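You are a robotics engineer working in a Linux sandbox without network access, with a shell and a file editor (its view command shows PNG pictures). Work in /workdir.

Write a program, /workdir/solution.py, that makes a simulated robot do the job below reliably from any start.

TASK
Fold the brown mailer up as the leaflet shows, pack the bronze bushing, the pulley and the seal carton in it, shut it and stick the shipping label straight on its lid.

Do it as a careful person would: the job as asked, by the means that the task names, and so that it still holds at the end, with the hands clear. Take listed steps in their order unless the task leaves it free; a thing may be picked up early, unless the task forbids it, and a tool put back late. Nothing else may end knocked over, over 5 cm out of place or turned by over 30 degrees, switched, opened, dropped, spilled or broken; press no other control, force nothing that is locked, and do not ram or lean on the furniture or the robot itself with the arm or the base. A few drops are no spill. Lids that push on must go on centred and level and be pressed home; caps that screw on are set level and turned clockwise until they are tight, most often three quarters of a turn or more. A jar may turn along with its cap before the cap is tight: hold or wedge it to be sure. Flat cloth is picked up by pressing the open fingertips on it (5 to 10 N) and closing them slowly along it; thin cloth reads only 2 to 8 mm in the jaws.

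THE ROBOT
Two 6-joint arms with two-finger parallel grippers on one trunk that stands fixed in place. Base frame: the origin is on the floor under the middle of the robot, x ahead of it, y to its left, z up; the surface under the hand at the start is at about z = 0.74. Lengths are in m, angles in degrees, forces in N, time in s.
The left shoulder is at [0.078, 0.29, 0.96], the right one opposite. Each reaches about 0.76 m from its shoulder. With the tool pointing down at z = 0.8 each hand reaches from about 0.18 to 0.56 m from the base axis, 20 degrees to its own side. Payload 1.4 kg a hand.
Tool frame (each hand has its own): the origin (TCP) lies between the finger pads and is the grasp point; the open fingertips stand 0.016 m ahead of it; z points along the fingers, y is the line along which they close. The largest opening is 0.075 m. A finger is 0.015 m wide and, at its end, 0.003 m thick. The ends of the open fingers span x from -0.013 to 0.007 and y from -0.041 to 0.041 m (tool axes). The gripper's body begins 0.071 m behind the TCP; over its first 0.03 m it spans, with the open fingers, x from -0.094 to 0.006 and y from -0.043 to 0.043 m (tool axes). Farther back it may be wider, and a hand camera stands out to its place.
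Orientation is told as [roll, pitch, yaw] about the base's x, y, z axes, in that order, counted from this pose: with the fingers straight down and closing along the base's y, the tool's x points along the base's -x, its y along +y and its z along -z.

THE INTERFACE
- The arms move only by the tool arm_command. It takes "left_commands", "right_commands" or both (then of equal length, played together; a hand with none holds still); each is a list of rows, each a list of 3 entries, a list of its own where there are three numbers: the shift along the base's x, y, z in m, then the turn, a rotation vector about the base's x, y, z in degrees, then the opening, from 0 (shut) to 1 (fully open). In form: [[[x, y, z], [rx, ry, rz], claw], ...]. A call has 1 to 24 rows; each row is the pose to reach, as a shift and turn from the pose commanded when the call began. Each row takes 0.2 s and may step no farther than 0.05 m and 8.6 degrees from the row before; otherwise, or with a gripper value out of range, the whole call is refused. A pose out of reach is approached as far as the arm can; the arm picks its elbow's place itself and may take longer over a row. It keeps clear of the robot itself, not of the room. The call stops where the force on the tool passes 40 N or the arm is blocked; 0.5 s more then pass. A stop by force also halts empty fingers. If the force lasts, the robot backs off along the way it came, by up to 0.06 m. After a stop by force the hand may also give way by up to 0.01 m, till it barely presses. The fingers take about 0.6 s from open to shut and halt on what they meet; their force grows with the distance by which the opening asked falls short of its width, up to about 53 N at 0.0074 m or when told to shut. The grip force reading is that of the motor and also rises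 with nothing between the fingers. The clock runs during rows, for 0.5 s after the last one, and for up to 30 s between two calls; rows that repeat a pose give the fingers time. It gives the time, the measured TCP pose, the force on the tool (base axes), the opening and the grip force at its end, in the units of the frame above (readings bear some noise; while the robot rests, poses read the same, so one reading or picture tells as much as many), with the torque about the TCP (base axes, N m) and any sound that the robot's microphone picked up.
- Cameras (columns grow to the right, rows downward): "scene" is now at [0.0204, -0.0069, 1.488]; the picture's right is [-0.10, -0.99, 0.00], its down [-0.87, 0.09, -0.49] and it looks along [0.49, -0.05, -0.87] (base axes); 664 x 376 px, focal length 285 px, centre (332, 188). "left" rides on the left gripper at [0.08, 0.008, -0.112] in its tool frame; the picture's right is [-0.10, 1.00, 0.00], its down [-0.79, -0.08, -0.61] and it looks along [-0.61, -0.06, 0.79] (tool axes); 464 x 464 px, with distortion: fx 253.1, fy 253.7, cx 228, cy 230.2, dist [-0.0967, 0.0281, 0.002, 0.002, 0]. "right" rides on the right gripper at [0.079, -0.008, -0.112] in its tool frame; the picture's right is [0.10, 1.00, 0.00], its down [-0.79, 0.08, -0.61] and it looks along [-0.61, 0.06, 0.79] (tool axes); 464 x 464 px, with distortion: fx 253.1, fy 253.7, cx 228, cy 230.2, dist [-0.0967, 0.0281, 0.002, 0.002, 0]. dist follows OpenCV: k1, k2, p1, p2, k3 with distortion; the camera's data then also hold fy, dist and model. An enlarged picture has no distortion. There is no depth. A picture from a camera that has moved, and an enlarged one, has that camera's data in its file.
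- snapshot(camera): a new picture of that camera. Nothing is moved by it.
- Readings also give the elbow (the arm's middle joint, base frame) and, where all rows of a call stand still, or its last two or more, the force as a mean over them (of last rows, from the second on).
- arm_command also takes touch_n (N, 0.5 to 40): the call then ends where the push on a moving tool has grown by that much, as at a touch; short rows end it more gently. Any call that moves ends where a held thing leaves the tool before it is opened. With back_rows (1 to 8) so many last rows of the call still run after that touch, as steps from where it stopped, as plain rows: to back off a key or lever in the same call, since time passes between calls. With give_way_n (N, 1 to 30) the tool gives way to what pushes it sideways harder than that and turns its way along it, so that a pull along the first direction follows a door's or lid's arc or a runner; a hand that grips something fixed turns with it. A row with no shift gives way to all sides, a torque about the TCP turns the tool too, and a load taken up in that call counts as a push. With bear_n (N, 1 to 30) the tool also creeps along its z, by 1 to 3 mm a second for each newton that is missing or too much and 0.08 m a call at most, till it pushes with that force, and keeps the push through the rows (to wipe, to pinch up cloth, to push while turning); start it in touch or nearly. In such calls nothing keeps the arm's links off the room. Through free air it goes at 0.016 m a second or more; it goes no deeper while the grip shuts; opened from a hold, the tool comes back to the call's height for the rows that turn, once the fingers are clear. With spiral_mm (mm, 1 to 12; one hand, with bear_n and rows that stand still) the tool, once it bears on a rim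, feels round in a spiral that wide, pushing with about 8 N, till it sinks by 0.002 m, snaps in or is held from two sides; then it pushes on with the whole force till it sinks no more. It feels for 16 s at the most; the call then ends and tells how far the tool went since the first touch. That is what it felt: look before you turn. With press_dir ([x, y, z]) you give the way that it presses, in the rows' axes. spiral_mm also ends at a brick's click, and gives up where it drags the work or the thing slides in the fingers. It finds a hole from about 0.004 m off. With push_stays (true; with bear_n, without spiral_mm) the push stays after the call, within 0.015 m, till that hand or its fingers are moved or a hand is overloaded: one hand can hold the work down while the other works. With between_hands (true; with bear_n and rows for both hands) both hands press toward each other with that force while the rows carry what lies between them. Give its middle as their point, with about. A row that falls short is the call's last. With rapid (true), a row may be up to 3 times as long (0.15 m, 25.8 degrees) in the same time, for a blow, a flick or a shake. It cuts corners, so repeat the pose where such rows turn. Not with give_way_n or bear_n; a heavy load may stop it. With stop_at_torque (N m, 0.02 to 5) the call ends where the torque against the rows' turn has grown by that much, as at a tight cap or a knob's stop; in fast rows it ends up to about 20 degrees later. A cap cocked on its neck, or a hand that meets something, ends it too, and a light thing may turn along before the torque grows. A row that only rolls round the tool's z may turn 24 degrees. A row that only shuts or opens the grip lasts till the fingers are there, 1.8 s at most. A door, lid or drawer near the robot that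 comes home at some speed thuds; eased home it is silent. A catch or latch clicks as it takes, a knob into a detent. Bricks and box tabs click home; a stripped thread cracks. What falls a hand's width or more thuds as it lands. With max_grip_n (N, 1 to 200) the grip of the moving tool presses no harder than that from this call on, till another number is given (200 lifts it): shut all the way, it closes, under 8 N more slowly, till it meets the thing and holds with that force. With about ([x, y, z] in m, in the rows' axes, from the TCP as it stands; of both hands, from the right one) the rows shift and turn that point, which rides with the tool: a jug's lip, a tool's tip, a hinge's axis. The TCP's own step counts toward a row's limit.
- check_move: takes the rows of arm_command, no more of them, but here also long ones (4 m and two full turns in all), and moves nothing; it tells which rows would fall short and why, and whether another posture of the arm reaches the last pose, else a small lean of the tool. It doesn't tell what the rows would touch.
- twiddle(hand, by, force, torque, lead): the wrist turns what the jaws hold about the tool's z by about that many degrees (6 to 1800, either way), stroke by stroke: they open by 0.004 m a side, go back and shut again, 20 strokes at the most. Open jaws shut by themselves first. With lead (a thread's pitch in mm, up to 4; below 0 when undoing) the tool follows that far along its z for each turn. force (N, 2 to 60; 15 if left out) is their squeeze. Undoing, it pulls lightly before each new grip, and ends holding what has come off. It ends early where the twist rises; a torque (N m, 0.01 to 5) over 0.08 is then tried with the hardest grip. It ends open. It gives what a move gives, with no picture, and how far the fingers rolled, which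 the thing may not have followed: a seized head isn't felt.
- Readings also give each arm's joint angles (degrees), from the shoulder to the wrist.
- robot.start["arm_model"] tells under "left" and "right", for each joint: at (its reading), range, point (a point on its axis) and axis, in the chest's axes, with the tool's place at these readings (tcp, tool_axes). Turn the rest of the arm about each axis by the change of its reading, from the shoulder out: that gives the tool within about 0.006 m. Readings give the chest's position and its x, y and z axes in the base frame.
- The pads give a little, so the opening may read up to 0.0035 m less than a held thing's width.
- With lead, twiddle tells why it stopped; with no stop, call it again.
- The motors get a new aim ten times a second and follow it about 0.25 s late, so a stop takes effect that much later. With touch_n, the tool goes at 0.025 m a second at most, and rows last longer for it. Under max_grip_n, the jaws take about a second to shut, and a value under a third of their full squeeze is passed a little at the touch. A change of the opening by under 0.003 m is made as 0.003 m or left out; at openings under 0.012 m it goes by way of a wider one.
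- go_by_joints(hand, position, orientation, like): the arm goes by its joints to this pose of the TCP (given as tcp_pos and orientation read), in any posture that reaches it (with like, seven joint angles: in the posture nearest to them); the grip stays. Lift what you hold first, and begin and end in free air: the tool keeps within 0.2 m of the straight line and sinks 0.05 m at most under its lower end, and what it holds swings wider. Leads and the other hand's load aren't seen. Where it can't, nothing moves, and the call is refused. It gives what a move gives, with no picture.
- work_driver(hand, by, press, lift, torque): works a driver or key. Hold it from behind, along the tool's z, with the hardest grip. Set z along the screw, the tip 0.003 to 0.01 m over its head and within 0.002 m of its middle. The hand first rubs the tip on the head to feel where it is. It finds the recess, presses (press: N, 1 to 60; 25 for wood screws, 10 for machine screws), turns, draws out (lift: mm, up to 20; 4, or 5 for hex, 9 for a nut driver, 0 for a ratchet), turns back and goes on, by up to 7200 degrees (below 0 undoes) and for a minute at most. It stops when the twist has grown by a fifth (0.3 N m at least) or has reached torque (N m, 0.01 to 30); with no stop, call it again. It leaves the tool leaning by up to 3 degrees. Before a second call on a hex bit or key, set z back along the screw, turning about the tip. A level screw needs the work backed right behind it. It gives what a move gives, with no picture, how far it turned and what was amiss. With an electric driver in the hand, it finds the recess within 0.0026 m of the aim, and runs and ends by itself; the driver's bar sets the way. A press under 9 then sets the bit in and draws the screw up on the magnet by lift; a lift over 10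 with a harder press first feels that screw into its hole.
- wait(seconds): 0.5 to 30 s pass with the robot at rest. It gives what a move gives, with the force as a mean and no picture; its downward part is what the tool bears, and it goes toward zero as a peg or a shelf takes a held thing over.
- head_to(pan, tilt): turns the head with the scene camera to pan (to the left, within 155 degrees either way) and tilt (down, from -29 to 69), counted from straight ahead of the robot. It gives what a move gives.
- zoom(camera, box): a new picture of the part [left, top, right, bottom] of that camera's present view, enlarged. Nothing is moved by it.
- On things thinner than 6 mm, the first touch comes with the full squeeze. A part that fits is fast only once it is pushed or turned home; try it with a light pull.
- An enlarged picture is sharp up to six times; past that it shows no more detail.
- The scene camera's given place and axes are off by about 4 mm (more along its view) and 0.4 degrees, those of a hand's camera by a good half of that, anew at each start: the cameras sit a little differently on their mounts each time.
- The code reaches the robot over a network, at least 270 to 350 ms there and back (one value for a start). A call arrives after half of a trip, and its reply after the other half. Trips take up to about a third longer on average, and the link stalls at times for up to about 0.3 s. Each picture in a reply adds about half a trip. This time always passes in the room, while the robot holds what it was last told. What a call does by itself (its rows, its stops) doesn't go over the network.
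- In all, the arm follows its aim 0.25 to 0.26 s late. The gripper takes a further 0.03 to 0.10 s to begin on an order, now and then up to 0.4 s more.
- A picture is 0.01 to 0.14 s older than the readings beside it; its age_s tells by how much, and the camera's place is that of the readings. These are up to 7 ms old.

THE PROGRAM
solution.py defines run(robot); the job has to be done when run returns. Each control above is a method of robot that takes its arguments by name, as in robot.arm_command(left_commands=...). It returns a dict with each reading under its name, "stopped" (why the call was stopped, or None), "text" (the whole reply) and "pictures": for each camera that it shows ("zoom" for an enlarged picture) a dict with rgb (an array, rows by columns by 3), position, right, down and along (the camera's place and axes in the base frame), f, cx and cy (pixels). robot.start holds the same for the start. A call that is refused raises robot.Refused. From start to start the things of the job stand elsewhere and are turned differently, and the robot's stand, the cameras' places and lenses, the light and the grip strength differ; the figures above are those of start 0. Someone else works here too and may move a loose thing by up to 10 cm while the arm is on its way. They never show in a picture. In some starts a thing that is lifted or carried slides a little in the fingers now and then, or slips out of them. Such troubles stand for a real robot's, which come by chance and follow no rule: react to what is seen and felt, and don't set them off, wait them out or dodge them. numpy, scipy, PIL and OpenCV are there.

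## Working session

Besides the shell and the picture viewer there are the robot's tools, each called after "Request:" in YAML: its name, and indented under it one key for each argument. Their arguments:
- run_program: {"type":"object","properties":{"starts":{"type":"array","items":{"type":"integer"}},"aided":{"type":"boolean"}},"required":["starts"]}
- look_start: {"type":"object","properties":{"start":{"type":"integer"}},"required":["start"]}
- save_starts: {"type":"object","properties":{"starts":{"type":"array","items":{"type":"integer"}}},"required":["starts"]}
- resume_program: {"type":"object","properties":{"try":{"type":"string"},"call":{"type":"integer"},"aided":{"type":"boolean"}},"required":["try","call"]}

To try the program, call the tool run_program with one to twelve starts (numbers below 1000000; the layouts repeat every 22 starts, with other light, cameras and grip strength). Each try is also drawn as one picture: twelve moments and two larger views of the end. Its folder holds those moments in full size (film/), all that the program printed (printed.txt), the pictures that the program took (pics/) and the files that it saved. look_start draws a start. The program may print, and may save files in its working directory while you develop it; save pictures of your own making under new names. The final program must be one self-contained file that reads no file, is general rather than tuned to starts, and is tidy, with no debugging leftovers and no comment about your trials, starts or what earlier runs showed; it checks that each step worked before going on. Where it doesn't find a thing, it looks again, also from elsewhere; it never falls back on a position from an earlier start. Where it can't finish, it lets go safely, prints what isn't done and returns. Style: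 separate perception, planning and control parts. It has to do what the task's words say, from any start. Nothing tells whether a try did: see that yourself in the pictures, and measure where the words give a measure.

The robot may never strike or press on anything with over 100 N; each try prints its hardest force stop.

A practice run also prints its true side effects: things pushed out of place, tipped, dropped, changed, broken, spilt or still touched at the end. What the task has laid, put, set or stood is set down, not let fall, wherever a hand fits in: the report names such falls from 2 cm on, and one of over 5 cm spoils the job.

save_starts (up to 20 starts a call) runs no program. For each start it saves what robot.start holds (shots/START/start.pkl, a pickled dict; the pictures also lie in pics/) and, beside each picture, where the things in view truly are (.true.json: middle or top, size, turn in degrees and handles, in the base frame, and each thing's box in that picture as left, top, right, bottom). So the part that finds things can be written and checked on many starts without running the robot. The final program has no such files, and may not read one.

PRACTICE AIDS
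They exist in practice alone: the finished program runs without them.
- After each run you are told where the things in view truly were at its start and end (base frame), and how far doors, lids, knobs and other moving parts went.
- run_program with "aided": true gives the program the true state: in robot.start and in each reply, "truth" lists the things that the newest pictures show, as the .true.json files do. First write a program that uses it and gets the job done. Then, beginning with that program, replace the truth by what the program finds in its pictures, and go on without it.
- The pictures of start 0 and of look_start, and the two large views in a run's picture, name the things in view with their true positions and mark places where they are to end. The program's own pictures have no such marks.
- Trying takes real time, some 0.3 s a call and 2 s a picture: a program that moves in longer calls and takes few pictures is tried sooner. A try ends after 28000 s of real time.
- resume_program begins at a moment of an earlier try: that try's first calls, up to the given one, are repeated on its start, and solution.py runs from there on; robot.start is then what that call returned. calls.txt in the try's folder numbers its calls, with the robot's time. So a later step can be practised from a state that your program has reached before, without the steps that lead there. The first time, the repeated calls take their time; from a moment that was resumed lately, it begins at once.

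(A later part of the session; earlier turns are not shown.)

```bash
cd /workdir && cat src/60_plans.py src/62_strokes.py
```

```text
# ======================================================================================
# Planning: where the work is done
# ======================================================================================


def rest_aim(hand):
    """Out of the scene camera's way."""
    side = CHAINS[hand].side
    return Aim(np.array([0.26, 0.50 * side, 0.96]), turn(UP, 20 * side) @ DOWN, 0.0)


def ready_aim(hand, width=0.0):
    return Aim(np.array([0.30, 0.32 * CHAINS[hand].side, 0.95]), DOWN, width)


def leaning(toward, lean, camera_side):
    """Axes of a tool whose wrist leans from the vertical toward a level direction."""
    level = unit([toward[0], toward[1], 0])
    return turn(np.cross(UP, level), lean) @ tool_axes(-UP, unit([camera_side[0], camera_side[1], 0]))


def room_to_body(balls):
    """How far balls keep from the plate on which the arms stand."""
    return np.maximum(balls[..., 0] - 0.18, balls[..., 2] - 0.895) - balls[..., 3]


def free_sweep(arm, start, end, other_balls, table):
    """Whether an arm keeps off the robot and off whatever may stand on the table between two postures."""
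    for joints in np.linspace(start, end, 8):
        balls = arm.chain.balls(joints, 0.0)
        floor = TABLE_Z + np.where(balls[:, 1] < -0.04, 0.11, 0.05)
        if ((balls[:, 2] - balls[:, 3] < floor).any() or balls[:, 0].max() > table.back - 0.06
                or gap_between(balls, other_balls) < 0.05 or room_to_body(balls[:-12]).min() < 0.015):
            return False
    return True


def calibration_aims(arm, other_arm, mailer, table, count):
    """Poses from which a hand's camera sees the flat blank, with the joints set as differently as may be."""
    random, options = np.random.default_rng(0), []
    other_balls = other_arm.chain.balls(other_arm.joints, other_arm.width)
    for _ in range(600):
        axes = leaning(random.normal(size=2), random.uniform(0, 55), random.normal(size=2))
        gaze = axes @ [-0.61, 0, 0.79]
        tip = mailer.at(0, 25, 0) - random.uniform(0.22, 0.36) * gaze + axes @ (FINGERTIP - HAND_CAMERA)
        joints = arm.joints_for(tip, axes) if gaze[2] < -0.6 and tip[2] > TABLE_Z + 0.06 else None
        if joints is not None and arm.chain.margin(joints) > 8 and free_sweep(arm, arm.joints, joints, other_balls, table):
            options.append((joints, Aim(tip, axes)))
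    visited, aims = [arm.joints], []
    while options and len(aims) < count:
        novelty = [min(np.linalg.norm((joints - seen) * [1, 1, 1, 1, 1.5, 0.5]) for seen in visited) for joints, _ in options]
        joints, aim = options.pop(int(np.argmax(novelty)))
        if free_sweep(arm, visited[-1], joints, other_balls, table):
            visited.append(joints)
            aims.append(aim)
    return aims


class Stand(NamedTuple):
    """Where the mailer stands: the middle of its bottom, and its yaw."""
    x: float
    y: float
    yaw: float

    def at(self, points):
        """The places of points given in the mailer's frame."""
        return np.array(points) @ turn(UP, self.yaw).T + [self.x, self.y, TABLE_Z]

    def holds(self, mailer, shift, degrees):
        return np.hypot(*(mailer.origin[:2] - self[:2])) < shift and abs(wrap(mailer.yaw - self.yaw)) < degrees

    @staticmethod
    def of(mailer):
        return Stand(*mailer.origin[:2], mailer.yaw)


def room_for_blank(stand, belief):
    """How far the flat blank would keep from the label feeder and from what stands at the back."""
    rim, label = stand.at(RIM_POINT[::3]), belief.things[LABEL]
    beside = np.abs((rim - label.at(FEEDER_MIDDLE)) @ turn(UP, label.yaw))[:, :2] - 0.06
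    return min(np.where(beside.max(1) > 0, np.linalg.norm(np.maximum(beside, 0), axis=1), beside.max(1)).min(),
               belief.table.back - rim[:, 0].max() + 0.01)


def stand_for_walls(belief):
    """Turned so that one hand gets under the lid from the side while the other holds the bottom."""
    x = min(max(0.39, belief.table.front + 0.075), belief.table.back - 0.285)
    stands = [Stand(x, y, -60) for y in np.arange(0.05, 0.16, 0.01)]
    return max(stands, key=lambda stand: min(room_for_blank(stand, belief), 0.03))


def stand_for_sides(belief):
    """Square to the robot, with room for the right hand between the mailer and the feeder."""
    return Stand(max(0.385, belief.table.front + 0.04), 0.135, -90)


def stand_for_lid(belief):
    """Within the reach of both hands from above."""
    return Stand(max(0.385, belief.table.front + 0.055), 0.03, -90)


TURNING_POINT = np.array([0.0, 0.035, 0.0])  # the middle of the flat blank's outline


def stands_along(corners, step=15.0):
    """Stands on the way through corners (x, y of the turning point, yaw), at most a step of yaw or 2 mm a degree apart."""
    poses = [corners[0]]
    for a, b in zip(corners, corners[1:]):
        count = int(np.ceil(max(abs(b[2] - a[2]), np.hypot(*(b - a)[:2]) / (2 * MM)) / step - 1e-6))
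        poses += list(np.linspace(a, b, count + 1)[1:])
    return [Stand(*(pose[:2] - turn(UP, pose[2])[:2] @ TURNING_POINT), pose[2]) for pose in poses]


def drag_route(belief, goal):
    """The corners of a way along which the flat blank can be dragged and turned to a stand."""
    mailer = belief.mailer()
    start, end = Stand.of(mailer).at(TURNING_POINT)[:2], goal.at(TURNING_POINT)[:2]
    need = min(room_for_blank(Stand.of(mailer), belief), room_for_blank(goal, belief), 0.025) - 0.003
    swing, routes = wrap(goal.yaw - mailer.yaw), []
    for yaw in (mailer.yaw + swing, mailer.yaw + swing - 360 * np.sign(swing)):
        first, last = np.r_[start, mailer.yaw], np.r_[end, yaw]
        routes.append([first, last])
        for pivot in [(end[0] + x, y) for x in (-0.04, -0.02, 0.0, 0.04) for y in np.arange(0.0, 0.24, 0.03)]:
            before, after = np.r_[pivot, mailer.yaw], np.r_[pivot, yaw]
            routes += [[first, before, last], [first, after, last], [first, before, after, last]]

    def cost(route):
        stands = stands_along(route)
        room = min(room_for_blank(stand, belief) for stand in stands)
        return len(stands) + 2 * len(route) + 2000 * max(need - room, 0)

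    return min(routes, key=cost)


def work_zone(belief, route):
    """Places on the table that the mailer or the fingers will pass over."""
    blank = np.vstack([RIM_POINT[::3], 0.6 * RIM_POINT[::6]])
    walls, sides = stand_for_walls(belief), stand_for_sides(belief)
    return np.vstack([stand.at(blank) for stand in stands_along(route)] + [
        sides.at(blank[blank[:, 1] < 0.12]),
        walls.at([(-0.13, y, 0) for y in (0.1, 0.16, 0.22, 0.27)]),
        sides.at([(-0.27, y, 0) for y in (-0.04, 0.0, 0.04)]),
    ])


def room_from(zone, place):
    return np.linalg.norm((zone - place)[:, :2], axis=1).min()


def parking_places(belief, zone, name):
    """Bare places outside the work zone where a part can wait, the best first."""
    others = np.array([sighting.place for key, sighting in belief.things.items() if key != name])

    def cost(place):
        reach = np.hypot(*(place - CHAINS["left"].base)[:2])
        return (max(0.065 - room_from(zone, place), 0) * 30 + max(0.08 - room_from(others, place), 0) * 40
                + max(abs(reach - 0.41) - 0.07, 0) * 6 - min(room_from(zone, place), 0.12))

    table = belief.table
    places = [np.array([x, y, TABLE_Z]) for x in np.arange(table.front + 0.05, table.back - 0.07, 0.015) for y in np.arange(0.25, 0.6, 0.015)]
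    return sorted(filter(table.is_bare, places), key=cost)


def drag_paths(aims, shift, swing, force):
    """Aims with which two fingertips pressed on the card turn it about their middle and shift it."""
    middle = np.mean([aim.tip for aim in aims.values()], axis=0)
    shares = np.linspace(0, 1, max(3, int(abs(swing) / 10) + 2))
    paths = {}
    for hand, aim in aims.items():
        tips = np.array([middle + share * shift + turn(UP, share * swing) @ (aim.tip - middle) for share in shares])
        drags = np.gradient(tips, axis=0)
        drags = 0.55 * force * drags / np.maximum(np.linalg.norm(drags, axis=1), 2 * MM)[:, None]
        paths[hand] = [
            Aim(tip, turn(UP, share * swing) @ aim.axes, 0.0, drag - force * UP)
            for share, tip, drag in zip(shares, tips, drags)
        ]
    return paths


def drag_grips(pivot, shift, swing):
    """Where and how the two fingertips are set on the flat blank for a drag."""
    across = turn(UP, -swing / 2) @ [0, 0.1, 0]
    aims = {"left": Aim(pivot + across, DOWN), "right": Aim(pivot - across, DOWN)}
    for hand, path in drag_paths(aims, shift, swing, 0.0).items():
        to_base = CHAINS[hand].base - np.array([aim.tip for aim in path])
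        lean = np.interp(np.linalg.norm(to_base, axis=1).max(), [0.40, 0.62], [12, 42])
        aims[hand] = Aim(aims[hand].tip, turn(UP, -swing / 2) @ leaning(to_base.mean(0), lean, to_base.mean(0)), 0.0)
    return aims


# ======================================================================================
# Planning: attitudes and ways of the hands
# ======================================================================================


class Touch(NamedTuple):
    """A waypoint of a stroke of the shut fingertips, which leaves the tool's attitude to the planner."""
    place: np.ndarray
    mailers: list  # the shapes that the mailer may have by then
    toward: np.ndarray = NO_PUSH  # the way in which the fingertips face the card
    force: float = 0.0
    back: float = 0.0  # how far the tool is drawn back along its length
    attitudes: np.ndarray = None  # the only tool axes allowed


def sample_attitudes(count=110, steepest=72):
    """Tool axes spread evenly over all leans and rolls."""
    leans = np.degrees(np.arccos(np.linspace(1, cos(steepest), count)))
    return np.array([
        leaning((cos(137.5 * n), sin(137.5 * n)), lean, (cos(roll), sin(roll)))
        for n, lean in enumerate(leans) for roll in range(0, 360, 18)
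    ])


ATTITUDES = sample_attitudes()
NEARBY_TURNS = Rotation.from_rotvec(np.random.default_rng(0).normal(0, 5 * DEG, (200, 3))).as_matrix()


def tips_for(touch, axes):
    """The fingertips' middle when their leading corner is at a touch's place."""
    lead = np.tanh(3 * touch.toward @ axes)
    corner = np.stack([1.5 + 5.5 * lead[..., 0], 3 * lead[..., 1], np.full(lead.shape[:-1], touch.back / MM)], -1) * MM
    return touch.place - (axes @ corner[..., None])[..., 0]


def shortfall(room, scale):
    """A cost that grows with the room that is missing, at the worst place and at all of them."""
    missing = (np.minimum(room, 0) / scale) ** 2
    return 0.7 * missing.max(-1) + 0.3 * missing.sum(-1)


def padded(balls):
    """Balls of an arm, grown by their share of the gap that the two arms keep."""
    return np.concatenate([balls[..., :3], balls[..., 3:] + np.minimum(balls[..., 3:], 0.02)], -1)


def strain(chain, joints, push):
    """The cost of a push: the soft joints have to be commanded far beyond their posture."""
    bend = chain.push_torques(joints, push) / SERVO_STIFFNESS
    commanded = chain.balls(joints + bend, 0.0)[:-12]
    return ((np.linalg.norm(bend) / (15 * DEG)) ** 2 + shortfall(room_to_body(commanded) + 10 * MM, 3 * MM)
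            + (max(4 - chain.margin(joints + bend), 0) / 1.5) ** 2)


def require_room(hand, cost):
    if cost > 150:
        raise Failure(f"the {hand} hand has no room for its work")


class Planner:
    """Finds attitudes and ways that keep an arm within its reach and off everything that it is not to touch."""

    def __init__(self, arms, belief):
        self.arms, self.belief = arms, belief
        self.target = None  # the thing that a hand is to come close to

    def obstacles(self):
        """Balls that fill what stands on the table."""
        balls = [np.zeros(4)]
        for name, sighting in self.belief.things.items():
            if name == LABEL:
                rows = (0.025, 0.05, 0.085) if name == self.target else (-0.02, 0.01, 0.05, 0.085)
                balls += [np.r_[sighting.at((x, y, -0.023)), 0.022 if name == self.target else 0.03] for x in (-0.04, 0, 0.04) for y in rows]
            elif name != self.target:
                balls.append(np.r_[sighting.place, 0.008 if sighting.place[2] > TABLE_Z + MM else 0.025])
        return np.array(balls)

    def idle(self, hand):
        """The balls of an arm at rest."""
        return self.swept(hand, [rest_aim(hand)])

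    def costs(self, hand, tips, axes, width, mailers, others=None):
        """How bad poses are (under 1: good, over 20: unfit), and their joint readings."""
        arm = self.arms[hand]
        others = self.arms[other(hand)].balls() if others is None else others
        joints = arm.postures(tips, axes)
        margins = arm.chain.margin(joints)
        costs, fit = np.full(len(tips), np.inf), margins > 3
        if not fit.any():
            return costs, joints
        shape = hand_balls(width)
        spare = np.clip(0.12 * (-shape[:, 2] - 4 * MM), 0, 8 * MM)
        costs[fit] = (np.maximum(14 - margins[fit], 0) / 4) ** 2 + 0.5 * (1 + axes[fit, 2, 2])
        balls, links = carried(shape, tips[fit], axes[fit]), arm.chain.link_balls(joints[fit])
        numbers = np.flatnonzero(fit)

        def add(cost):
            """Add to the costs, and drop the poses that have become hopeless."""
            nonlocal numbers, balls, links
            costs[numbers] += cost
            keep = costs[numbers] < 40 + 2 * costs[numbers].min()
            costs[numbers[~keep]] += 1000
            numbers, balls, links = numbers[keep], balls[keep], links[keep]

        def forward():
            return np.concatenate([balls, links[:, :5]], 1)

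        def large():
            return np.concatenate([balls[:, shape[:, 3] > 5 * MM], links], 1)

        add(shortfall(balls[..., 2] - balls[..., 3] - 2 * spare - TABLE_Z, 3 * MM) + shortfall(room_to_body(forward()), 4 * MM)
            + shortfall(self.belief.table.back - 0.01 - large()[..., 0] - large()[..., 3], 5 * MM)
            + shortfall(np.linalg.norm(links[:, 5:, :3] - balls[:, -1:, :3], axis=2) - 0.085, 5 * MM))
        rods = [ends @ np.swapaxes(axes[numbers], 1, 2) + tips[numbers, None] for ends in hand_rods(width)]
        add(np.max([shortfall(-m.pierced(*rods), 1.5 * MM) for m in mailers], 0))
        spares = np.r_[spare, [8 * MM] * 5]
        add(np.max([shortfall(m.distance(forward()[..., :3]) - forward()[..., 3] - spares, 3 * MM) for m in mailers], 0))
        add(shortfall(gaps(padded(large()), padded(others[others[:, 3] > 5 * MM])), 6 * MM))
        add(shortfall(gaps(forward(), self.obstacles()) - 12 * MM, 3 * MM))
        return costs, joints

    def choose(self, hand, sequences, shapes, others=None, penalties=0.0):
        """The cost and the number of the best of some sequences of aims, at whose stages the mailer has given shapes."""
        worst = np.zeros(len(sequences))
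        for aims, mailers in zip(zip(*sequences), shapes):
            tips, axes, widths, _ = map(np.array, zip(*aims))
            costs, joints = self.costs(hand, tips, axes, widths.max(), mailers, others)
            costs += [strain(CHAINS[hand], q, aim.push) if aim.push.any() and cost < 100 else 0 for aim, q, cost in zip(aims, joints, costs)]
            worst = np.maximum(worst, costs)
        return (worst + penalties).min(), int((worst + penalties).argmin())

    def stroke(self, hand, phases, others=None):
        """The aims of the best way through the touches, phase by phase."""
        total, postures, history = np.zeros(1), None, []
        for touch in sum(phases, []):
            axes = ATTITUDES if touch.attitudes is None else touch.attitudes
            tips = tips_for(touch, axes)
            costs, joints = self.costs(hand, tips, axes, 0.0, touch.mailers, others)
            best = np.argsort(costs)[:min(500, (costs < 1000).sum())]
            if len(best) == 0:
                raise Failure(f"the {hand} hand finds no way to {np.round(touch.place, 3)}")
            steps = np.zeros((1, len(best))) if postures is None else cdist(postures, joints[best]) / DEG
            steps = (steps / 22) ** 2 + (np.maximum(steps - 28, 0) / 4) ** 2
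            ways = total[:, None] + steps
            total, postures = ways.min(0) + costs[best], joints[best]
            history.append((axes[best], ways.argmin(0), costs[best], tips[best], touch))
        aims, worst, index = [], 0.0, total.argmin()
        for axes, before, costs, tips, touch in history[::-1]:
            aims.append(Aim(tips[index], axes[index], 0.0, touch.force * touch.toward))
            worst, index = max(worst, costs[index]), before[index]
        require_room(hand, worst)
        return [[aims.pop() for _ in phase] for phase in phases]

    def swept(self, hand, aims):
        """The larger balls that an arm fills on its way through aims."""
        arm = self.arms[hand]
        balls = np.vstack([arm.balls(arm.postures(aim.tip, aim.axes), aim.width) for aim in aims])
        return balls[balls[:, 3] > 5 * MM]

    def hold(self, hand, places, force, mailers, others):
        """The best way to hold the card down at one of some places while the other arm works."""
        chain, options = CHAINS[hand], []

        def rate(place, axes, count):
            tips = tips_for(Touch(place, None, -UP), axes)
            costs, joints = self.costs(hand, tips, axes, 0.0, mailers, others)
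            best = np.argsort(costs)[:min(count, (costs < 1000).sum())]
            costs = costs[best] + self.costs(hand, tips[best] - 0.04 * axes[best, :, 2], axes[best], 0.0, mailers[:1])[0]
            for cost, index in zip(costs, best):
                options.append((cost + strain(chain, joints[index], -force * UP), place, Aim(tips[index], axes[index], 0.0)))
            options.sort(key=lambda option: option[0])

        for place in places:
            rate(place, ATTITUDES[ATTITUDES[:, 2, 2] < -cos(52)], 30)
        for _, place, aim in options[:4]:
            rate(place, NEARBY_TURNS @ aim.axes, 10)
        require_room(hand, options[0][0] if options else np.inf)
        return options[0][2]

    def route(self, hand, aim):
        """Aims between which the arm can swing joint by joint from where it is to another aim."""
        arm, mailers = self.arms[hand], [self.belief.mailer(), self.belief.mailer(self.belief.seen)]
        here, width = arm.aim()._replace(push=NO_PUSH), max(aim.width or 0.0, arm.width)

        def over(point, height):
            return point._replace(tip=np.r_[point.tip[:2], max(point.tip[2], TABLE_Z + height)])

        high = ready_aim(hand, aim.width)
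        routes = [[aim]]
        for height in (0.06, 0.12, 0.19, 0.26):
            routes += [[over(aim, height), aim], [over(here, height), aim], [over(here, height), over(aim, height), aim]]
        routes += [[high, aim], [over(here, 0.19), high, aim], [over(here, 0.19), high, over(aim, 0.19), aim]]
        best = (np.inf, [aim])
        for route in routes:
            corners = [arm.postures(point.tip, point.axes) for point in [here] + route]
            if min(map(arm.chain.margin, corners[1:])) > 3:
                joints = np.vstack([np.linspace(a, b, 3 + int(np.abs(b - a).max() / (5 * DEG)))[1:] for a, b in zip(corners, corners[1:])])
                tips, axes = map(np.array, zip(*map(arm.pose_at, joints[:-1])))
                apart = np.minimum(np.linalg.norm(tips - here.tip, axis=1), np.linalg.norm(tips - aim.tip, axis=1))
                margins = np.clip(0.3 * apart, 0.004, 0.02)[:, None] * UP
                costs = np.maximum(*(np.minimum(self.costs(hand, places, axes, width, mailers)[0], 500) for places in (tips, tips - margins)))
                best = min(best, (np.maximum(costs - 1, 0).sum() + 0.1 * len(route), route), key=lambda option: option[0])
                if costs.max() < 1.5:
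                    break
        return best[1]
```

```bash
cd /workdir && (timeout 550 python3 dev/dry.py 087_start5 48 8 "Dev.step=1" > tmp/dry5.txt 2>&1 &) ; timeout 550 python3 dev/dry.py 087_start1 49 8 "Dev.step=1" > tmp/dry1.txt 2>&1; sleep 2; cut -c1-200 tmp/dry5.txt | tail -60; echo; cut -c1-200 tmp/dry1.txt | tail -40
```

```text
#48 == laying out the blank (0 s)
#48 > setting the seal carton aside
#61 > dragging the blank
#69 == folding the front and back walls (1 s)
#69 > the tuck flap
!! Trouble with the tuck flap: the left hand cannot reach [0.6 0.2 0.8]
#71 > the tuck flap
!! Trouble with the tuck flap: the left hand cannot reach [0.6 0.2 0.8]
#73 > the tuck flap
!! Trouble with the tuck flap: the left hand cannot reach [0.6 0.2 0.8]
Traceback (most recent call last):
  File "/workdir/dev/dry.py", line 34, in <module>
    log('#%d == %s (%.0f s)'%(Dev.n,name,time.time()-t)); step()
                                                          ~~~~^^
  File "solution.py", line 2508, in fold_walls
  File "solution.py", line 2370, in fold
  File "solution.py", line 2931, in achieve
  File "solution.py", line 2367, in achieve
Failure: the tuck flap did not come right

#49 == laying out the blank (0 s)
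#49 > setting the bronze bushing aside
#62 > setting the seal carton aside
#75 > setting the pulley aside
#88 > dragging the blank
#108 == folding the front and back walls (3 s)
#108 > the tuck flap
!! Trouble with the tuck flap: the left hand cannot reach [0.6 0.2 0.8]
#110 > the tuck flap
!! Trouble with the tuck flap: the left hand cannot reach [0.6 0.2 0.8]
#112 > the tuck flap
!! Trouble with the tuck flap: the left hand cannot reach [0.6 0.2 0.8]
Traceback (most recent call last):
  File "/workdir/dev/dry.py", line 34, in <module>
    log('#%d == %s (%.0f s)'%(Dev.n,name,time.time()-t)); step()
                                                          ~~~~^^
  File "solution.py", line 2508, in fold_walls
  File "solution.py", line 2370, in fold
  File "solution.py", line 2931, in achieve
  File "solution.py", line 2367, in achieve
Failure: the tuck flap did not come right
```

```bash
cd /workdir && cat src/64_folds.py src/66_hands.py
```

```text
# ======================================================================================
# Planning: the folds
#
# Card springs back about half way, so every crease is bent nearly flat onto itself.
# Places on the card are given in mm of the flat blank.
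# ======================================================================================

SIGN = {"left": -1, "right": 1, "front": -1, "back": 1}


def touch_on(mailer, panel, spot, folds, force=0.0, shapes=None):
    """A touch on a panel's outer face when the mailer has some other folds; shapes are what to keep off."""
    shape = mailer.folded(folds)
    mailers = [shape] if shapes is None else [mailer.folded(other_folds) for other_folds in shapes]
    return Touch(shape.on_panel(panel, *spot, -1.4), mailers, shape.face(panel), force)


def coming_to(touch, far=0.07):
    """Touches that bring the tool along its length to a first one."""
    return [touch._replace(back=far * share, force=0.0) for share in (1, 0.65, 0.35, 0.15, 0)]


class Pinch(NamedTuple):
    """One finger stands on a crease, the other takes the flat flap's edge and lifts it as the tool tilts."""
    hinge: np.ndarray
    outward: np.ndarray
    length: float
    axes: np.ndarray
    tilt: float

    def aim(self, tilt, width, shift=NO_PUSH, push=NO_PUSH):
        rotation = turn(np.cross(self.outward, UP), tilt)
        return Aim(self.hinge + shift + rotation @ self.outward * width / 2, rotation @ self.axes, width, push)


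PINCH_FORCE = 22.0
PINCHES = {  # spots on the crease, the way to the flap's edge, the flap's length
    "tuck flap": ([(-30, 214.2), (0, 214.2), (30, 214.2)], (0, 1), 57.6),
    "front wall": ([(-40, -51.7), (40, -51.7)], (0, -1), 62.9),
    "left inner wall": ([(-163, -28), (-163, 28)], (-1, 0), 62.6),
    "right inner wall": ([(163, -28), (163, 28)], (1, 0), 62.6),
}


def plan_pinch(planner, mailer, crease):
    """The hand and the pinch with which a flat flap is best bent up."""
    spots, outward, length = PINCHES[crease]
    outward = mailer.way(*outward, 0)
    along, options = np.cross(outward, UP), []
    for tilt, hand in itertools.product((36, 44, 52), HANDS):
        ways = list(itertools.product(spots, (-1, 1), range(-30, 46, 10)))
        pinches = [Pinch(mailer.at(*spot, 2.8), outward, length * MM, leaning(side * along, lean, side * along), tilt) for spot, side, lean in ways]
        cost, number = planner.choose(
            hand, [[pinch.aim(a, pinch.length + 4 * MM, 4 * MM * UP, -PINCH_FORCE * UP) for a in (0, 20, tilt)] for pinch in pinches],
            [[mailer.folded({crease: a - 3})] for a in (0, 20, tilt)], planner.idle(other(hand)),
            np.array([(way[2] / 30) ** 2 + 2000 * max(planner.belief.table.front + 0.015 - pinch.hinge[0], 0) for way, pinch in zip(ways, pinches)]),
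        )
        options.append((cost + (52 - tilt) / 6, hand, pinches[number]))
    return best_option(options)


def best_option(options):
    """The hand and the plan of the cheapest of some options."""
    cost, hand, plan = min(options, key=lambda option: option[0])
    require_room(hand, cost)
    return hand, plan


def back_wall_touches(mailer):
    """Entry, lift, swing and over-bending: the finger goes under the tuck flap and the lid to the wall."""
    start, lid, tuck = (mailer.angles[crease] for crease in ("back wall", "lid", "tuck flap"))
    brushed = {"left lid wing": 25, "left back ear": 25}

    def arc(angle):
        shape = {"back wall": max(angle, start), "lid": min(lid, 90 - angle), **(brushed if angle < 120 and start < 25 else {})}
        return touch_on(mailer, "back wall", (-72, 106), {"back wall": angle}, 0.025 * angle + 0.2, [shape])

    entry, lift = coming_to(arc(min(start - 14, 50))), []
    if start < 25:
        entry = coming_to(Touch(mailer.at(-90, 262, 6), [mailer]), 0.05)[::4]
        lift = [Touch(mailer.at(-64, 260, 6), [mailer])] + [
            touch_on(mailer, "tuck flap", (-60, 252), {"back wall": a, "lid": 0.45 * a, "tuck flap": tuck + a, **brushed}, 0.3) for a in (10, 20, 30)
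        ] + [touch_on(mailer, "lid", (-70, 165), {"back wall": 42, "lid": 12, **brushed}, 0.7)]
    return [entry, lift, [arc(a) for a in (55, 70, 90, 110, 130)], [arc(a) for a in (140, 150, 158)]]


def front_wall_touches(mailer):
    """Entry, lift, swing and over-bending of the front wall."""
    start = mailer.angles["front wall"]

    def arc(angle):
        ears = {side + " front ear": np.interp(angle, [134, 160], [0, -75]) for side in HANDS}
        shape = {"front wall": max(np.interp(angle, [30, 75, 180], [50, 75, 180]), start), **ears}
        return touch_on(mailer, "front wall", (10, -103), {"front wall": angle}, 0.026 * angle + 0.2, [shape])

    entry, lift = coming_to(arc(min(start - 14, 50))), []
    if start < 40:
        edge = -BOTTOM_Y - 63 * cos(start)
        entry = coming_to(Touch(mailer.at(10, edge - 12, 7), [mailer]), 0.05)[::4]
        lift = [Touch(mailer.at(10, edge + 10, 8), [mailer.folded({"front wall": 40})], mailer.way(0, 1, 0), 0.5), arc(30), arc(45)]
    return [entry, lift, [arc(a) for a in (60, 75, 90, 110, 130)], [arc(a) for a in (140, 150, 158)]]


def fold_reached(mailer, crease, tip):
    """The angle at which fingertips on its outer face hold a wall."""
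    panel = PANELS[crease]
    rotation, shift = mailer.frames[panel.parent]
    arm = (tip - shift) @ rotation - panel.pivot
    out = arm @ np.cross(UP, panel.axis)
    return (np.arctan2(arm[2], out) / DEG + 90) % 360 - 90 + 7 * MM / np.hypot(arm[2], out) / DEG


def nudge_touches(mailer, end, x, height, goal):
    """Entry and push that set the front or the back wall at an angle; friction then holds it there."""
    wall = end + " wall"
    start = mailer.angles[wall]
    way = np.sign(goal - start)

    def touch(angle, force=0.0):
        shape = mailer.folded({wall: angle})
        place = shape.on_panel(wall, x, SIGN[end] * (BOTTOM_Y + height), -1.4 * way)
        return Touch(place, [shape if way * (angle - start) > 0 else mailer], way * shape.face(wall), force)

    return [coming_to(touch(start - 14 * way), 0.05), [touch(start), touch((start + goal) / 2), touch(goal, 1.0)]]


def ear_touches(mailer, side, end):
    """Entry and fold of an ear."""
    ear, wall = f"{side} {end} ear", end + " wall"
    start, upright = mailer.angles[ear], mailer.angles[wall]

    def spot(out, up):
        return SIGN[side] * (90 + out), SIGN[end] * (BOTTOM_Y + up)

    first, second = (
        touch_on(mailer, ear, spot(out, 17), {ear: start - behind}, 0.0, [{}, {ear: start - give, wall: upright - 4}])
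        for behind, out, give in ((38, 50, 10), (22, 42, 0))
    )
    fold = [second]
    for angle in np.linspace(start - 4, 168, int((168 - start) / 15) + 2):
        ahead = {ear: angle + np.interp(angle, [0, 70], [25, 0])}
        swayed = {**ahead, wall: np.interp(angle, [0, 50, 110, 150], [upright, 93, 93, 78])}
        force = (0.45 * max(angle, 0) + 6) / 36 * (angle > start)
        place = spot(36, np.interp(angle, [0, 90, 150], [17, 30, 20]))
        fold.append(touch_on(mailer, ear, place, {ear: angle}, force, [ahead, swayed] if angle > 0 else [ahead]))
    return [coming_to(first), fold]


ROLL_Y = -22


def side_chain(side, outer, top, inner):
    return {side + " outer wall": outer, side + " wall top": top, side + " inner wall": inner}


def rolled_side(side):
    return {**side_chain(side, 90, 89, 91), side + " front ear": 90, side + " back ear": 90}


def roll_touches(planner, mailer, side):
    """Entry under the side's bent end, and the lift that stands the side up with its end hooked inward."""
    sign, inner = SIGN[side], side + " inner wall"
    inward, outer = mailer.way(-sign, 0, 0), mailer.angles[side + " outer wall"]
    bent = mailer.angles[inner] + mailer.angles[side + " wall top"]
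    lift = []
    for *folds, spot in ((6, 2, bent + 8, 45), (14, 4, bent + 10, 45), (24, 7, 30, 44), (36, 10, 32, 41), (48, 12, 34, 37),
                         (60, 14, 36, 32), (70, 16, 36, 27), (80, 19, 36, 22), (88, 22, 36, 18)):
        if folds[0] > min(outer, 75) + 3:
            shape = side_chain(side, *folds[:2], folds[2] + np.interp(folds[0], [6, 40], [20, 0]))
            lift.append(touch_on(mailer, inner, (sign * (163 + spot), ROLL_Y), side_chain(side, *folds), 40 / spot, [shape]))
    if outer < 8:
        edge, sloping = 163 + 62.6 * cos(bent), ATTITUDES[ATTITUDES[:, :, 2] @ inward > sin(30)]
        entry = coming_to(Touch(mailer.at(sign * (edge + 10), ROLL_Y, 7), [mailer], inward, attitudes=sloping), 0.05)[::2]
        under = mailer.at(sign * (edge - np.interp(bent, [12, 25], [5, 13])), ROLL_Y, 7)
        lift = [Touch(under, [mailer.folded(side_chain(side, 0, 0, bent + 8))], inward)] + lift
        lift[:4] = [touch._replace(attitudes=sloping) for touch in lift[:4]]
    else:
        first = touch_on(mailer, inner, (sign * 198, ROLL_Y), {})
        entry = coming_to(first._replace(place=first.place - 0.012 * first.toward), 0.05)[::2]
        lift = [first] + lift
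    astride = np.array([mailer.tool((0, -sin(lean), cos(lean)), (0, camera, 0)) for lean in (0, 7, 14) for camera in (-1, 1)])
    tips = np.tile(mailer.at(sign * 90, ROLL_Y, 24), (len(astride), 1))
    costs = planner.costs(side, tips, astride, 0.016, [mailer.folded(rolled_side(side))], planner.idle(other(side)))[0]
    lift[-1] = lift[-1]._replace(attitudes=astride[costs <= costs.min() + 2])
    return [entry, lift]


def roll_jaws(mailer, side, last):
    """From the lift's last aim: opening over the hooked end, pressing it level, and taking it down inside."""
    sign = SIGN[side]

    def jaws(inner, height, outer, inward=0.0, down=0.0):
        return Aim(mailer.at(sign * (inner + outer) / 2, ROLL_Y, height), last.axes, (outer - inner) * MM, mailer.way(-sign * inward, 0, -down))

    x, _, z = (last.tip - mailer.origin) @ mailer.axes / MM * [sign, 1, 1]
    over = [jaws(x, z, x + width, 1.5, 2) for width in (12, 24, 36)]
    level = [jaws(78, 76, 112, 1.5, 4), jaws(78, 69, 112, 1.5, 5), jaws(77, 62, 112, 1.5, 5)]
    down = [jaws(72, 54, 110, 0, 3), jaws(68, 44, 108, 0, 2), jaws(68, 30, 104, 0, 1), jaws(68, 18, 101), jaws(68, 9, 100), jaws(76, 8, 98)]
    return over, level, down, jaws(74, 95, 104)


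def wall_grip(mailer, x, camera, lean, push=NO_PUSH):
    """Open jaws astride the front wall."""
    return Aim(mailer.at(x, -BOTTOM_Y, 40), mailer.tool((sin(lean), 0, cos(lean)), (camera, 0, 0)), 0.04, push)


def plan_shift(planner, mailer, stand):
    """The hand and the aims that take the mailer to a stand by its front wall."""
    swing, start = wrap(stand.yaw - mailer.yaw), mailer.folded({"front wall": 90})
    stages = [start.moved(mailer.origin[:2] + share * (stand[:2] - mailer.origin[:2]), mailer.yaw + share * swing)
              for share in np.linspace(0, 1, int(abs(swing) / 10) + 2)]
    sequences = [[wall_grip(stage, *way) for stage in stages] for way in itertools.product((-40, -25, 25, 40), (-1, 1), (-35, -20, 0, 20, 35))]
    options = []
    for hand in HANDS:
        cost, number = planner.choose(hand, sequences, [[stage] for stage in stages], planner.idle(other(hand)))
        options.append((cost, hand, sequences[number]))
    return best_option(options)


def plan_wall_hold(planner, mailer, hand, others):
    """A grip on the front wall that keeps the box still while the other hand works at the lid."""
    force = 10.0 if mailer.at(0, -BOTTOM_Y, 0)[0] > planner.belief.table.front else 2.0
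    grips = [wall_grip(mailer, SIGN[hand] * x, camera, SIGN[hand] * lean, -force * UP)
             for x, camera, lean in itertools.product((28, 45), (-1, 1), (0, 12, 24, 36))]
    cost, number = planner.choose(hand, [[grip._replace(width=0.03)] for grip in grips], [[mailer]], others)
    require_room(hand, cost)
    return grips[number]


def plan_tuck(planner, mailer, hand, others, top=138):
    """Aims for the jaws on the tuck flap's edge: coming, over-bending it against the lid, letting go."""
    tuck, lid = mailer.angles["tuck flap"], mailer.angles["lid"]
    stages = [mailer.folded({"tuck flap": tuck + share * (top - tuck), "lid": lid + min(1, 1.3 * share) * (-72 - lid)})
              for share in np.linspace(0, 1, 9)]
    stages = stages[:1] + stages + [mailer.folded({"tuck flap": 0.53 * (top - 6), "lid": lid - 3})]

    def sequence(x, camera, slant):
        aims = []
        for number, stage in enumerate(stages):
            flap = stage.frames["tuck flap"][0]
            out, across = flap @ [sin(slant), cos(slant), 0], flap @ [cos(slant), -sin(slant), 0]
            tip = stage.on_panel("tuck flap", x, 247.8) + (0.035 * out if number == 0 else 0)
            push = -stage.face("lid") * 0.5 * np.clip(number - 1, 0, 5) if number < len(stages) - 1 else NO_PUSH
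            aims.append(Aim(tip, tool_axes(-out, camera * across), 0.03 if number < 2 else 0.006, push))
        return aims

    sequences = [sequence(SIGN[hand] * x, camera, SIGN[hand] * slant)
                 for x, camera, slant in itertools.product((-15, 0, 20), (-1, 1), (30, 38, 45, 52, 60))]
    cost, number = planner.choose(hand, sequences, [[stage] for stage in stages], others)
    require_room(hand, cost)
    return sequences[number]


def wing_touches(mailer, side):
    """Entry behind a wing of the open lid, and its fold, during which the lid sways."""
    sign, wing = SIGN[side], side + " lid wing"
    start, lid = mailer.angles[wing], min(mailer.angles["lid"], -10)
    steep = np.array([mailer.tool((sign * np.tan(out * DEG), np.tan(back * DEG), 1), (-sign * cos(roll), -sin(roll), 0))
                      for out, back, roll in itertools.product((8, 12, 16), (0, 4, 8), range(0, 91, 10))])
    first, second = (
        Touch(mailer.at(sign * 113, 64 - 70 * sin(angle), 82), [mailer.folded({"lid": angle})], mailer.way(0, -1, 0), attitudes=steep)
        for angle in (lid, (lid - 10) / 2)
    )
    stages = [(angle, np.interp(angle - start, [0, 17, 50, 85, 135], [-10, -13, -17, -22, -32])) for angle in np.linspace(start, 135, 9)]
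    fold = [second]
    for angle, sway in stages + [(150, -36), (163, -43), (172, -50), (172, -54)]:
        out = np.interp(angle, [20, 100], [30, 41])
        touch = touch_on(mailer, wing, (sign * (82 + out), np.interp(angle, [8, 70], [137, 160])), {wing: angle, "lid": sway},
                         (0.4 * max(angle, 0) + 30) / out * (angle > start), [{wing: angle + np.interp(angle, [0, 70], [25, 0]), "lid": sway}])
        fold.append(touch._replace(attitudes=steep if angle < 55 else None))
    return [coming_to(first), fold]


def astride_lid(mailer, camera, lean, lid, tuck, tuck_force=0.0, lid_force=0.0):
    """One fingertip on the tuck flap and the other on the lid."""
    shape = mailer.folded({"lid": lid, "tuck flap": tuck})
    down_flap = np.interp(lid, [0, 30, 66, 72, 80, 90], [24, 36, 35, 26, 12, -5])
    front = shape.on_panel("tuck flap", 0, 214.2 + down_flap, -1.4 - np.interp(lid, [70, 78], [0, 5]))
    rear, least = shape.on_panel("lid", 0, 168.6, -1.4), np.interp(lid, [0, 30, 31], [10, 0, -30])
    if rear[2] < front[2] + 0.058 * sin(least):
        rear = front + 0.058 * mailer.way(0, cos(least), sin(least))
    across = mailer.way(1, 0, 0)
    along = np.cross(unit(rear - front), across)
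    axes = tool_axes(along * cos(lean) - across * sin(lean), camera * (across * cos(lean) + along * sin(lean)))
    return Aim((front + rear) / 2, axes, np.linalg.norm(rear - front), tuck_force * shape.face("tuck flap") + lid_force * shape.face("lid"))


def plan_shut(planner, mailer):
    """The hand and the aims that swing the lid down while they steer the tuck flap in behind the front wall."""
    lid, tuck = mailer.angles["lid"], mailer.angles["tuck flap"]
    stages = [(-12, tuck, 0.3, 0), (5, tuck + 3, 0.5, 0), (18, tuck + 8, 1, 0), (29, 84, 2, 0), (37, 92, 2.8, 0), (44, 101, 3.2, 1),
              (50, 108, 3.5, 2.5), (54, 112, 3.5, 3), (59, 112, 3.5, 3), (64, 110, 3.5, 3), (69, 106, 3, 4), (74, 102, 1, 4.5), (82, 97, 0, 5)]
    stages = [(lid, tuck, 0, 0)] + [stage for stage in stages if stage[0] > min(lid + 8, 50)]
    shapes = [[mailer.folded({"lid": stage[0], "tuck flap": stage[1]})] for stage in stages]
    ways = list(itertools.product((-1, 1), (-30, -20, -10, 0, 10, 20, 30)))
    sequences = [[astride_lid(mailer, *way, *stage) for stage in stages] for way in ways]
    loose = [[aim._replace(tip=aim.tip + 4 * MM * UP, width=aim.width + 4 * MM, push=NO_PUSH) for aim in aims[::3]] for aims in sequences]
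    options = []
    for hand in HANDS:
        cost, number = planner.choose(hand, loose, shapes[::3], planner.idle(other(hand)), np.array([(lean / 30) ** 2 for _, lean in ways]))
        options.append((cost, hand, sequences[number]))
    return best_option(options)


def press_touches(mailer):
    """Entry and push that press the nearly shut lid home."""
    lid = min(mailer.angles["lid"], 80)
    first = touch_on(mailer, "lid", (0, 200), {"lid": lid - 8}, shapes=[{}])
    push = [touch_on(mailer, "lid", (0, 200), {"lid": angle, "tuck flap": 182 - angle}, force) for angle, force in ((lid, 1), (84, 4), (90, 10))]
    return [coming_to(first, 0.04)[::2], push]


# ======================================================================================
# Planning: the parts and the label
# ======================================================================================

SLOTS = {CARTON: -5, PULLEY: 47, BUSHING: -57}  # where the parts lie along the box, in mm


class Carry(NamedTuple):
    take: Aim
    put: Aim
    width: float


def part_grips(places, headings, lean, width):
    """Grips on a part that lies at places, with the wrist and the camera leaning toward headings."""
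    grips = []
    for place, heading in itertools.product(places, headings):
        axes = leaning((cos(heading), sin(heading)), lean, (cos(heading), sin(heading)))
        grips.append(Aim(place + 8 * MM * axes[:, 2] * [1, 1, 0] + (2 + 7 * sin(lean)) * MM * UP, axes, width))
    return grips


def plan_carry(planner, name, places, opening):
    """How the left hand takes a part and sets it down at one of some places, leaning as little as it can."""
    sighting, mailer, options = planner.belief.things[name], planner.belief.mailer(), []
    ways = [(np.arange(0, 360, 15), 2 * SHAPES[name][:, 0].max())]
    if name == CARTON:
        ways = [(sighting.yaw + np.array([0, 180]), 0.04), (sighting.yaw + np.array([90, 270]), 0.05)]
    for lean, (headings, width) in itertools.product((0, 12, 20, 28, 36, 44, 50), ways):
        takes, puts = part_grips([sighting.place], headings, lean, 0.07), part_grips(places, range(0, 360, 10), lean, width + opening)
        take_cost, take = planner.choose("left", [[raised(aim, 3 * MM), drawn_back(aim, 0.08)] for aim in takes], [[mailer]] * 2)
        if take_cost < 1000:
            put_cost, put = planner.choose("left", [[raised(aim, 2 * MM), drawn_back(aim, 0.08)] for aim in puts], [[mailer]] * 2)
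            options.append((take_cost + put_cost + (lean / 8) ** 2, "left", Carry(takes[take], puts[put], width)))
    return best_option(options or [(np.inf, "left", None)])[1]


def is_packed(sighting, mailer):
    return (np.abs((sighting.place - mailer.origin) @ mailer.axes)[:2] < [0.08, 0.045]).all()


LID_TOP = 66.0
LABEL_X = 20.0  # the label's middle lies so far to the right on the lid
LABEL_STRIP = 70 / 3  # the label bends in about so many mm


def label_grip(label, along, free, skew, lean, camera):
    """The grip on a label's near edge when a line across it lies flat and some length of it rises to the fingertips."""
    slope = turn(UP, label.yaw) @ turn((1, 0, 0), lean - 90)
    axes = tool_axes(slope @ [sin(skew), cos(skew), 0], camera * slope @ [cos(skew), -sin(skew), 0])
    return Aim(label.at((0, along * MM, 0)) - free * MM * slope[:, 1], axes, 0.03)


def label_place(mailer):
    return Sighting(mailer.at(LABEL_X, 0, LID_TOP), mailer.yaw, 1.0)


def laying(mailer, skew, lean, camera):
    """Aims that lay the label on the lid from its far edge on."""
    return [label_grip(label_place(mailer), 35 - n * LABEL_STRIP, 57 - n * LABEL_STRIP, skew, lean, camera)._replace(width=0.0) for n in range(3)]


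def plan_label(planner, mailer):
    """The right hand's grip on the label in its feeder, and the skew, lean and camera side for laying it."""
    label, options = planner.belief.things[LABEL], []
    for skew, camera in itertools.product((0, -10, 10, -20, 20, -30, 30), (1, -1)):
        leans = np.array([45, 52, 60])
        takes = [label_grip(label, -22, 0, skew, lean, camera) for lean in leans]
        take_cost, take = planner.choose("right", [[aim, drawn_back(aim, 0.04), raised(aim, 0.06)] for aim in takes], [[mailer]] * 3, None, (leans - 45) / 10)
        lays = [[raised(aim, 6 * MM) for aim in laying(mailer, skew, lean, camera)] for lean in leans]
        lays = [aims + [aims[-1]._replace(tip=aims[-1].tip + mailer.way(0, -0.03, 0.012))] for aims in lays]
        lay_cost, lay = planner.choose("right", lays, [[mailer]] * 4, None, np.abs(leans - 52) / 10)
        options.append((take_cost + lay_cost + (skew / 12) ** 2, "right", (takes[take], (skew, leans[lay], camera))))
    return best_option(options)[1]


# ======================================================================================
# Control: what the hands do
# ======================================================================================


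class Hands:
    def __init__(self, rig, planner):
        self.rig, self.planner, self.arms = rig, planner, rig.arms
        self.gripping = set()
        self.holder = None

    def travel(self, hand, aim, hold=0):
        self.rig.swing({hand: self.planner.route(hand, aim)}, hold)

    def retire(self):
        """Take both hands out of the picture, the one that held the work last."""
        for hand in sorted(HANDS, key=lambda hand: hand == self.holder):
            if np.linalg.norm(self.arms[hand].aim().tip - rest_aim(hand).tip) > 0.03:
                self.travel(hand, rest_aim(hand))
        self.holder = None

    def enter(self, hand, aims):
        """Travel to the first aim and go on through the others to the last, which is next to the card."""
        self.travel(hand, aims[0])
        if len(aims) > 2:
            self.rig.move(hand, *aims[1:-1])
        self.rig.approach(hand, aims[-1])

    def follow(self, hand, aims, stride=1, limit=0.02, step=10 * MM):
        """Go through aims, taking out after every few what the soft arm has lagged. Returns the last correction."""
        offset = NO_PUSH
        for start in range(0, len(aims), stride):
            part = aims[start:start + stride]
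            self.rig.move(hand, *[aim._replace(tip=aim.tip + offset) for aim in part], step=step, hold=1, may_slip=3)
            offset = offset + 0.7 * (part[-1].tip - self.arms[hand].pose()[0])
            offset = offset * min(1, limit / max(np.linalg.norm(offset), 1e-9))
        return offset

    def retrace(self, hand, aims, away=None):
        """Go back through aims without pushing, then away, by default along the tool."""
        aims = [aim._replace(push=NO_PUSH) for aim in aims[::-1]]
        self.rig.move(hand, *aims, step=12 * MM, hold=1)
        self.rig.move(hand, drawn_back(aims[-1], 0.06) if away is None else Aim(aims[-1].tip + away))

    def hover(self, hand, aim):
        self.travel(hand, raised(drawn_back(aim, 0.05), 0.02)._replace(push=NO_PUSH))

    def hold_down(self, hand, aim, force):
        self.holder = hand
        self.rig.move(hand, raised(aim, 7 * MM), hold=1)
        self.rig.move(hand, aim, Aim(push=-force * UP), step=4 * MM, hold=1)

    def let_go(self, hand):
        aim = self.arms[hand].aim()
        self.rig.move(hand, Aim(), Aim(aim.tip + 8 * MM * UP), Aim(raised(drawn_back(aim, 0.06), 0.02).tip))

    def grip(self, hand, force, width=0.0, push=NO_PUSH):
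        """Shut the fingers with a force. Returns their opening."""
        self.gripping.add(hand)
        self.rig.move(hand, Aim(width=width, push=push), hold=8, max_grip_n=force)
        return self.arms[hand].width

    def open(self, hand, width, push=NO_PUSH):
        self.rig.move(hand, Aim(width=width, push=push), hold=2, max_grip_n=200)
        self.gripping.discard(hand)

    def release(self, hand, width=0.04):
        """Stop pushing, open the fingers and draw them back."""
        self.rig.move(hand, Aim())
        self.open(hand, width)
        self.rig.move(hand, Aim(drawn_back(self.arms[hand].aim(), 0.06).tip))

    def back_out(self, hand):
        """Get a hand clear of the work from wherever it has come to be."""
        aim = Aim(*self.arms[hand].pose())
        if aim.tip[2] < TABLE_Z + 0.2:
            for goal in (raised(drawn_back(aim, 0.06), 0.015), raised(aim, 0.05)):
                with contextlib.suppress(Failure):
                    self.rig.move(hand, aim, goal, hold=1)
                    return

    def recover(self):
        """Let go and bring both arms to rest after a move has gone wrong."""
        order = sorted(HANDS, key=lambda hand: hand == self.holder)
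        for hand in order:
            if hand in self.gripping:
                with contextlib.suppress(Failure):
                    self.open(hand, min(self.arms[hand].width + 0.015, JAW_SPAN))
            self.back_out(hand)
        for hand in order:
            for _ in range(3):
                try:
                    self.travel(hand, rest_aim(hand), hold=2)
                    self.rig.resync(hand)
                    break
                except Failure:
                    self.back_out(hand)
```

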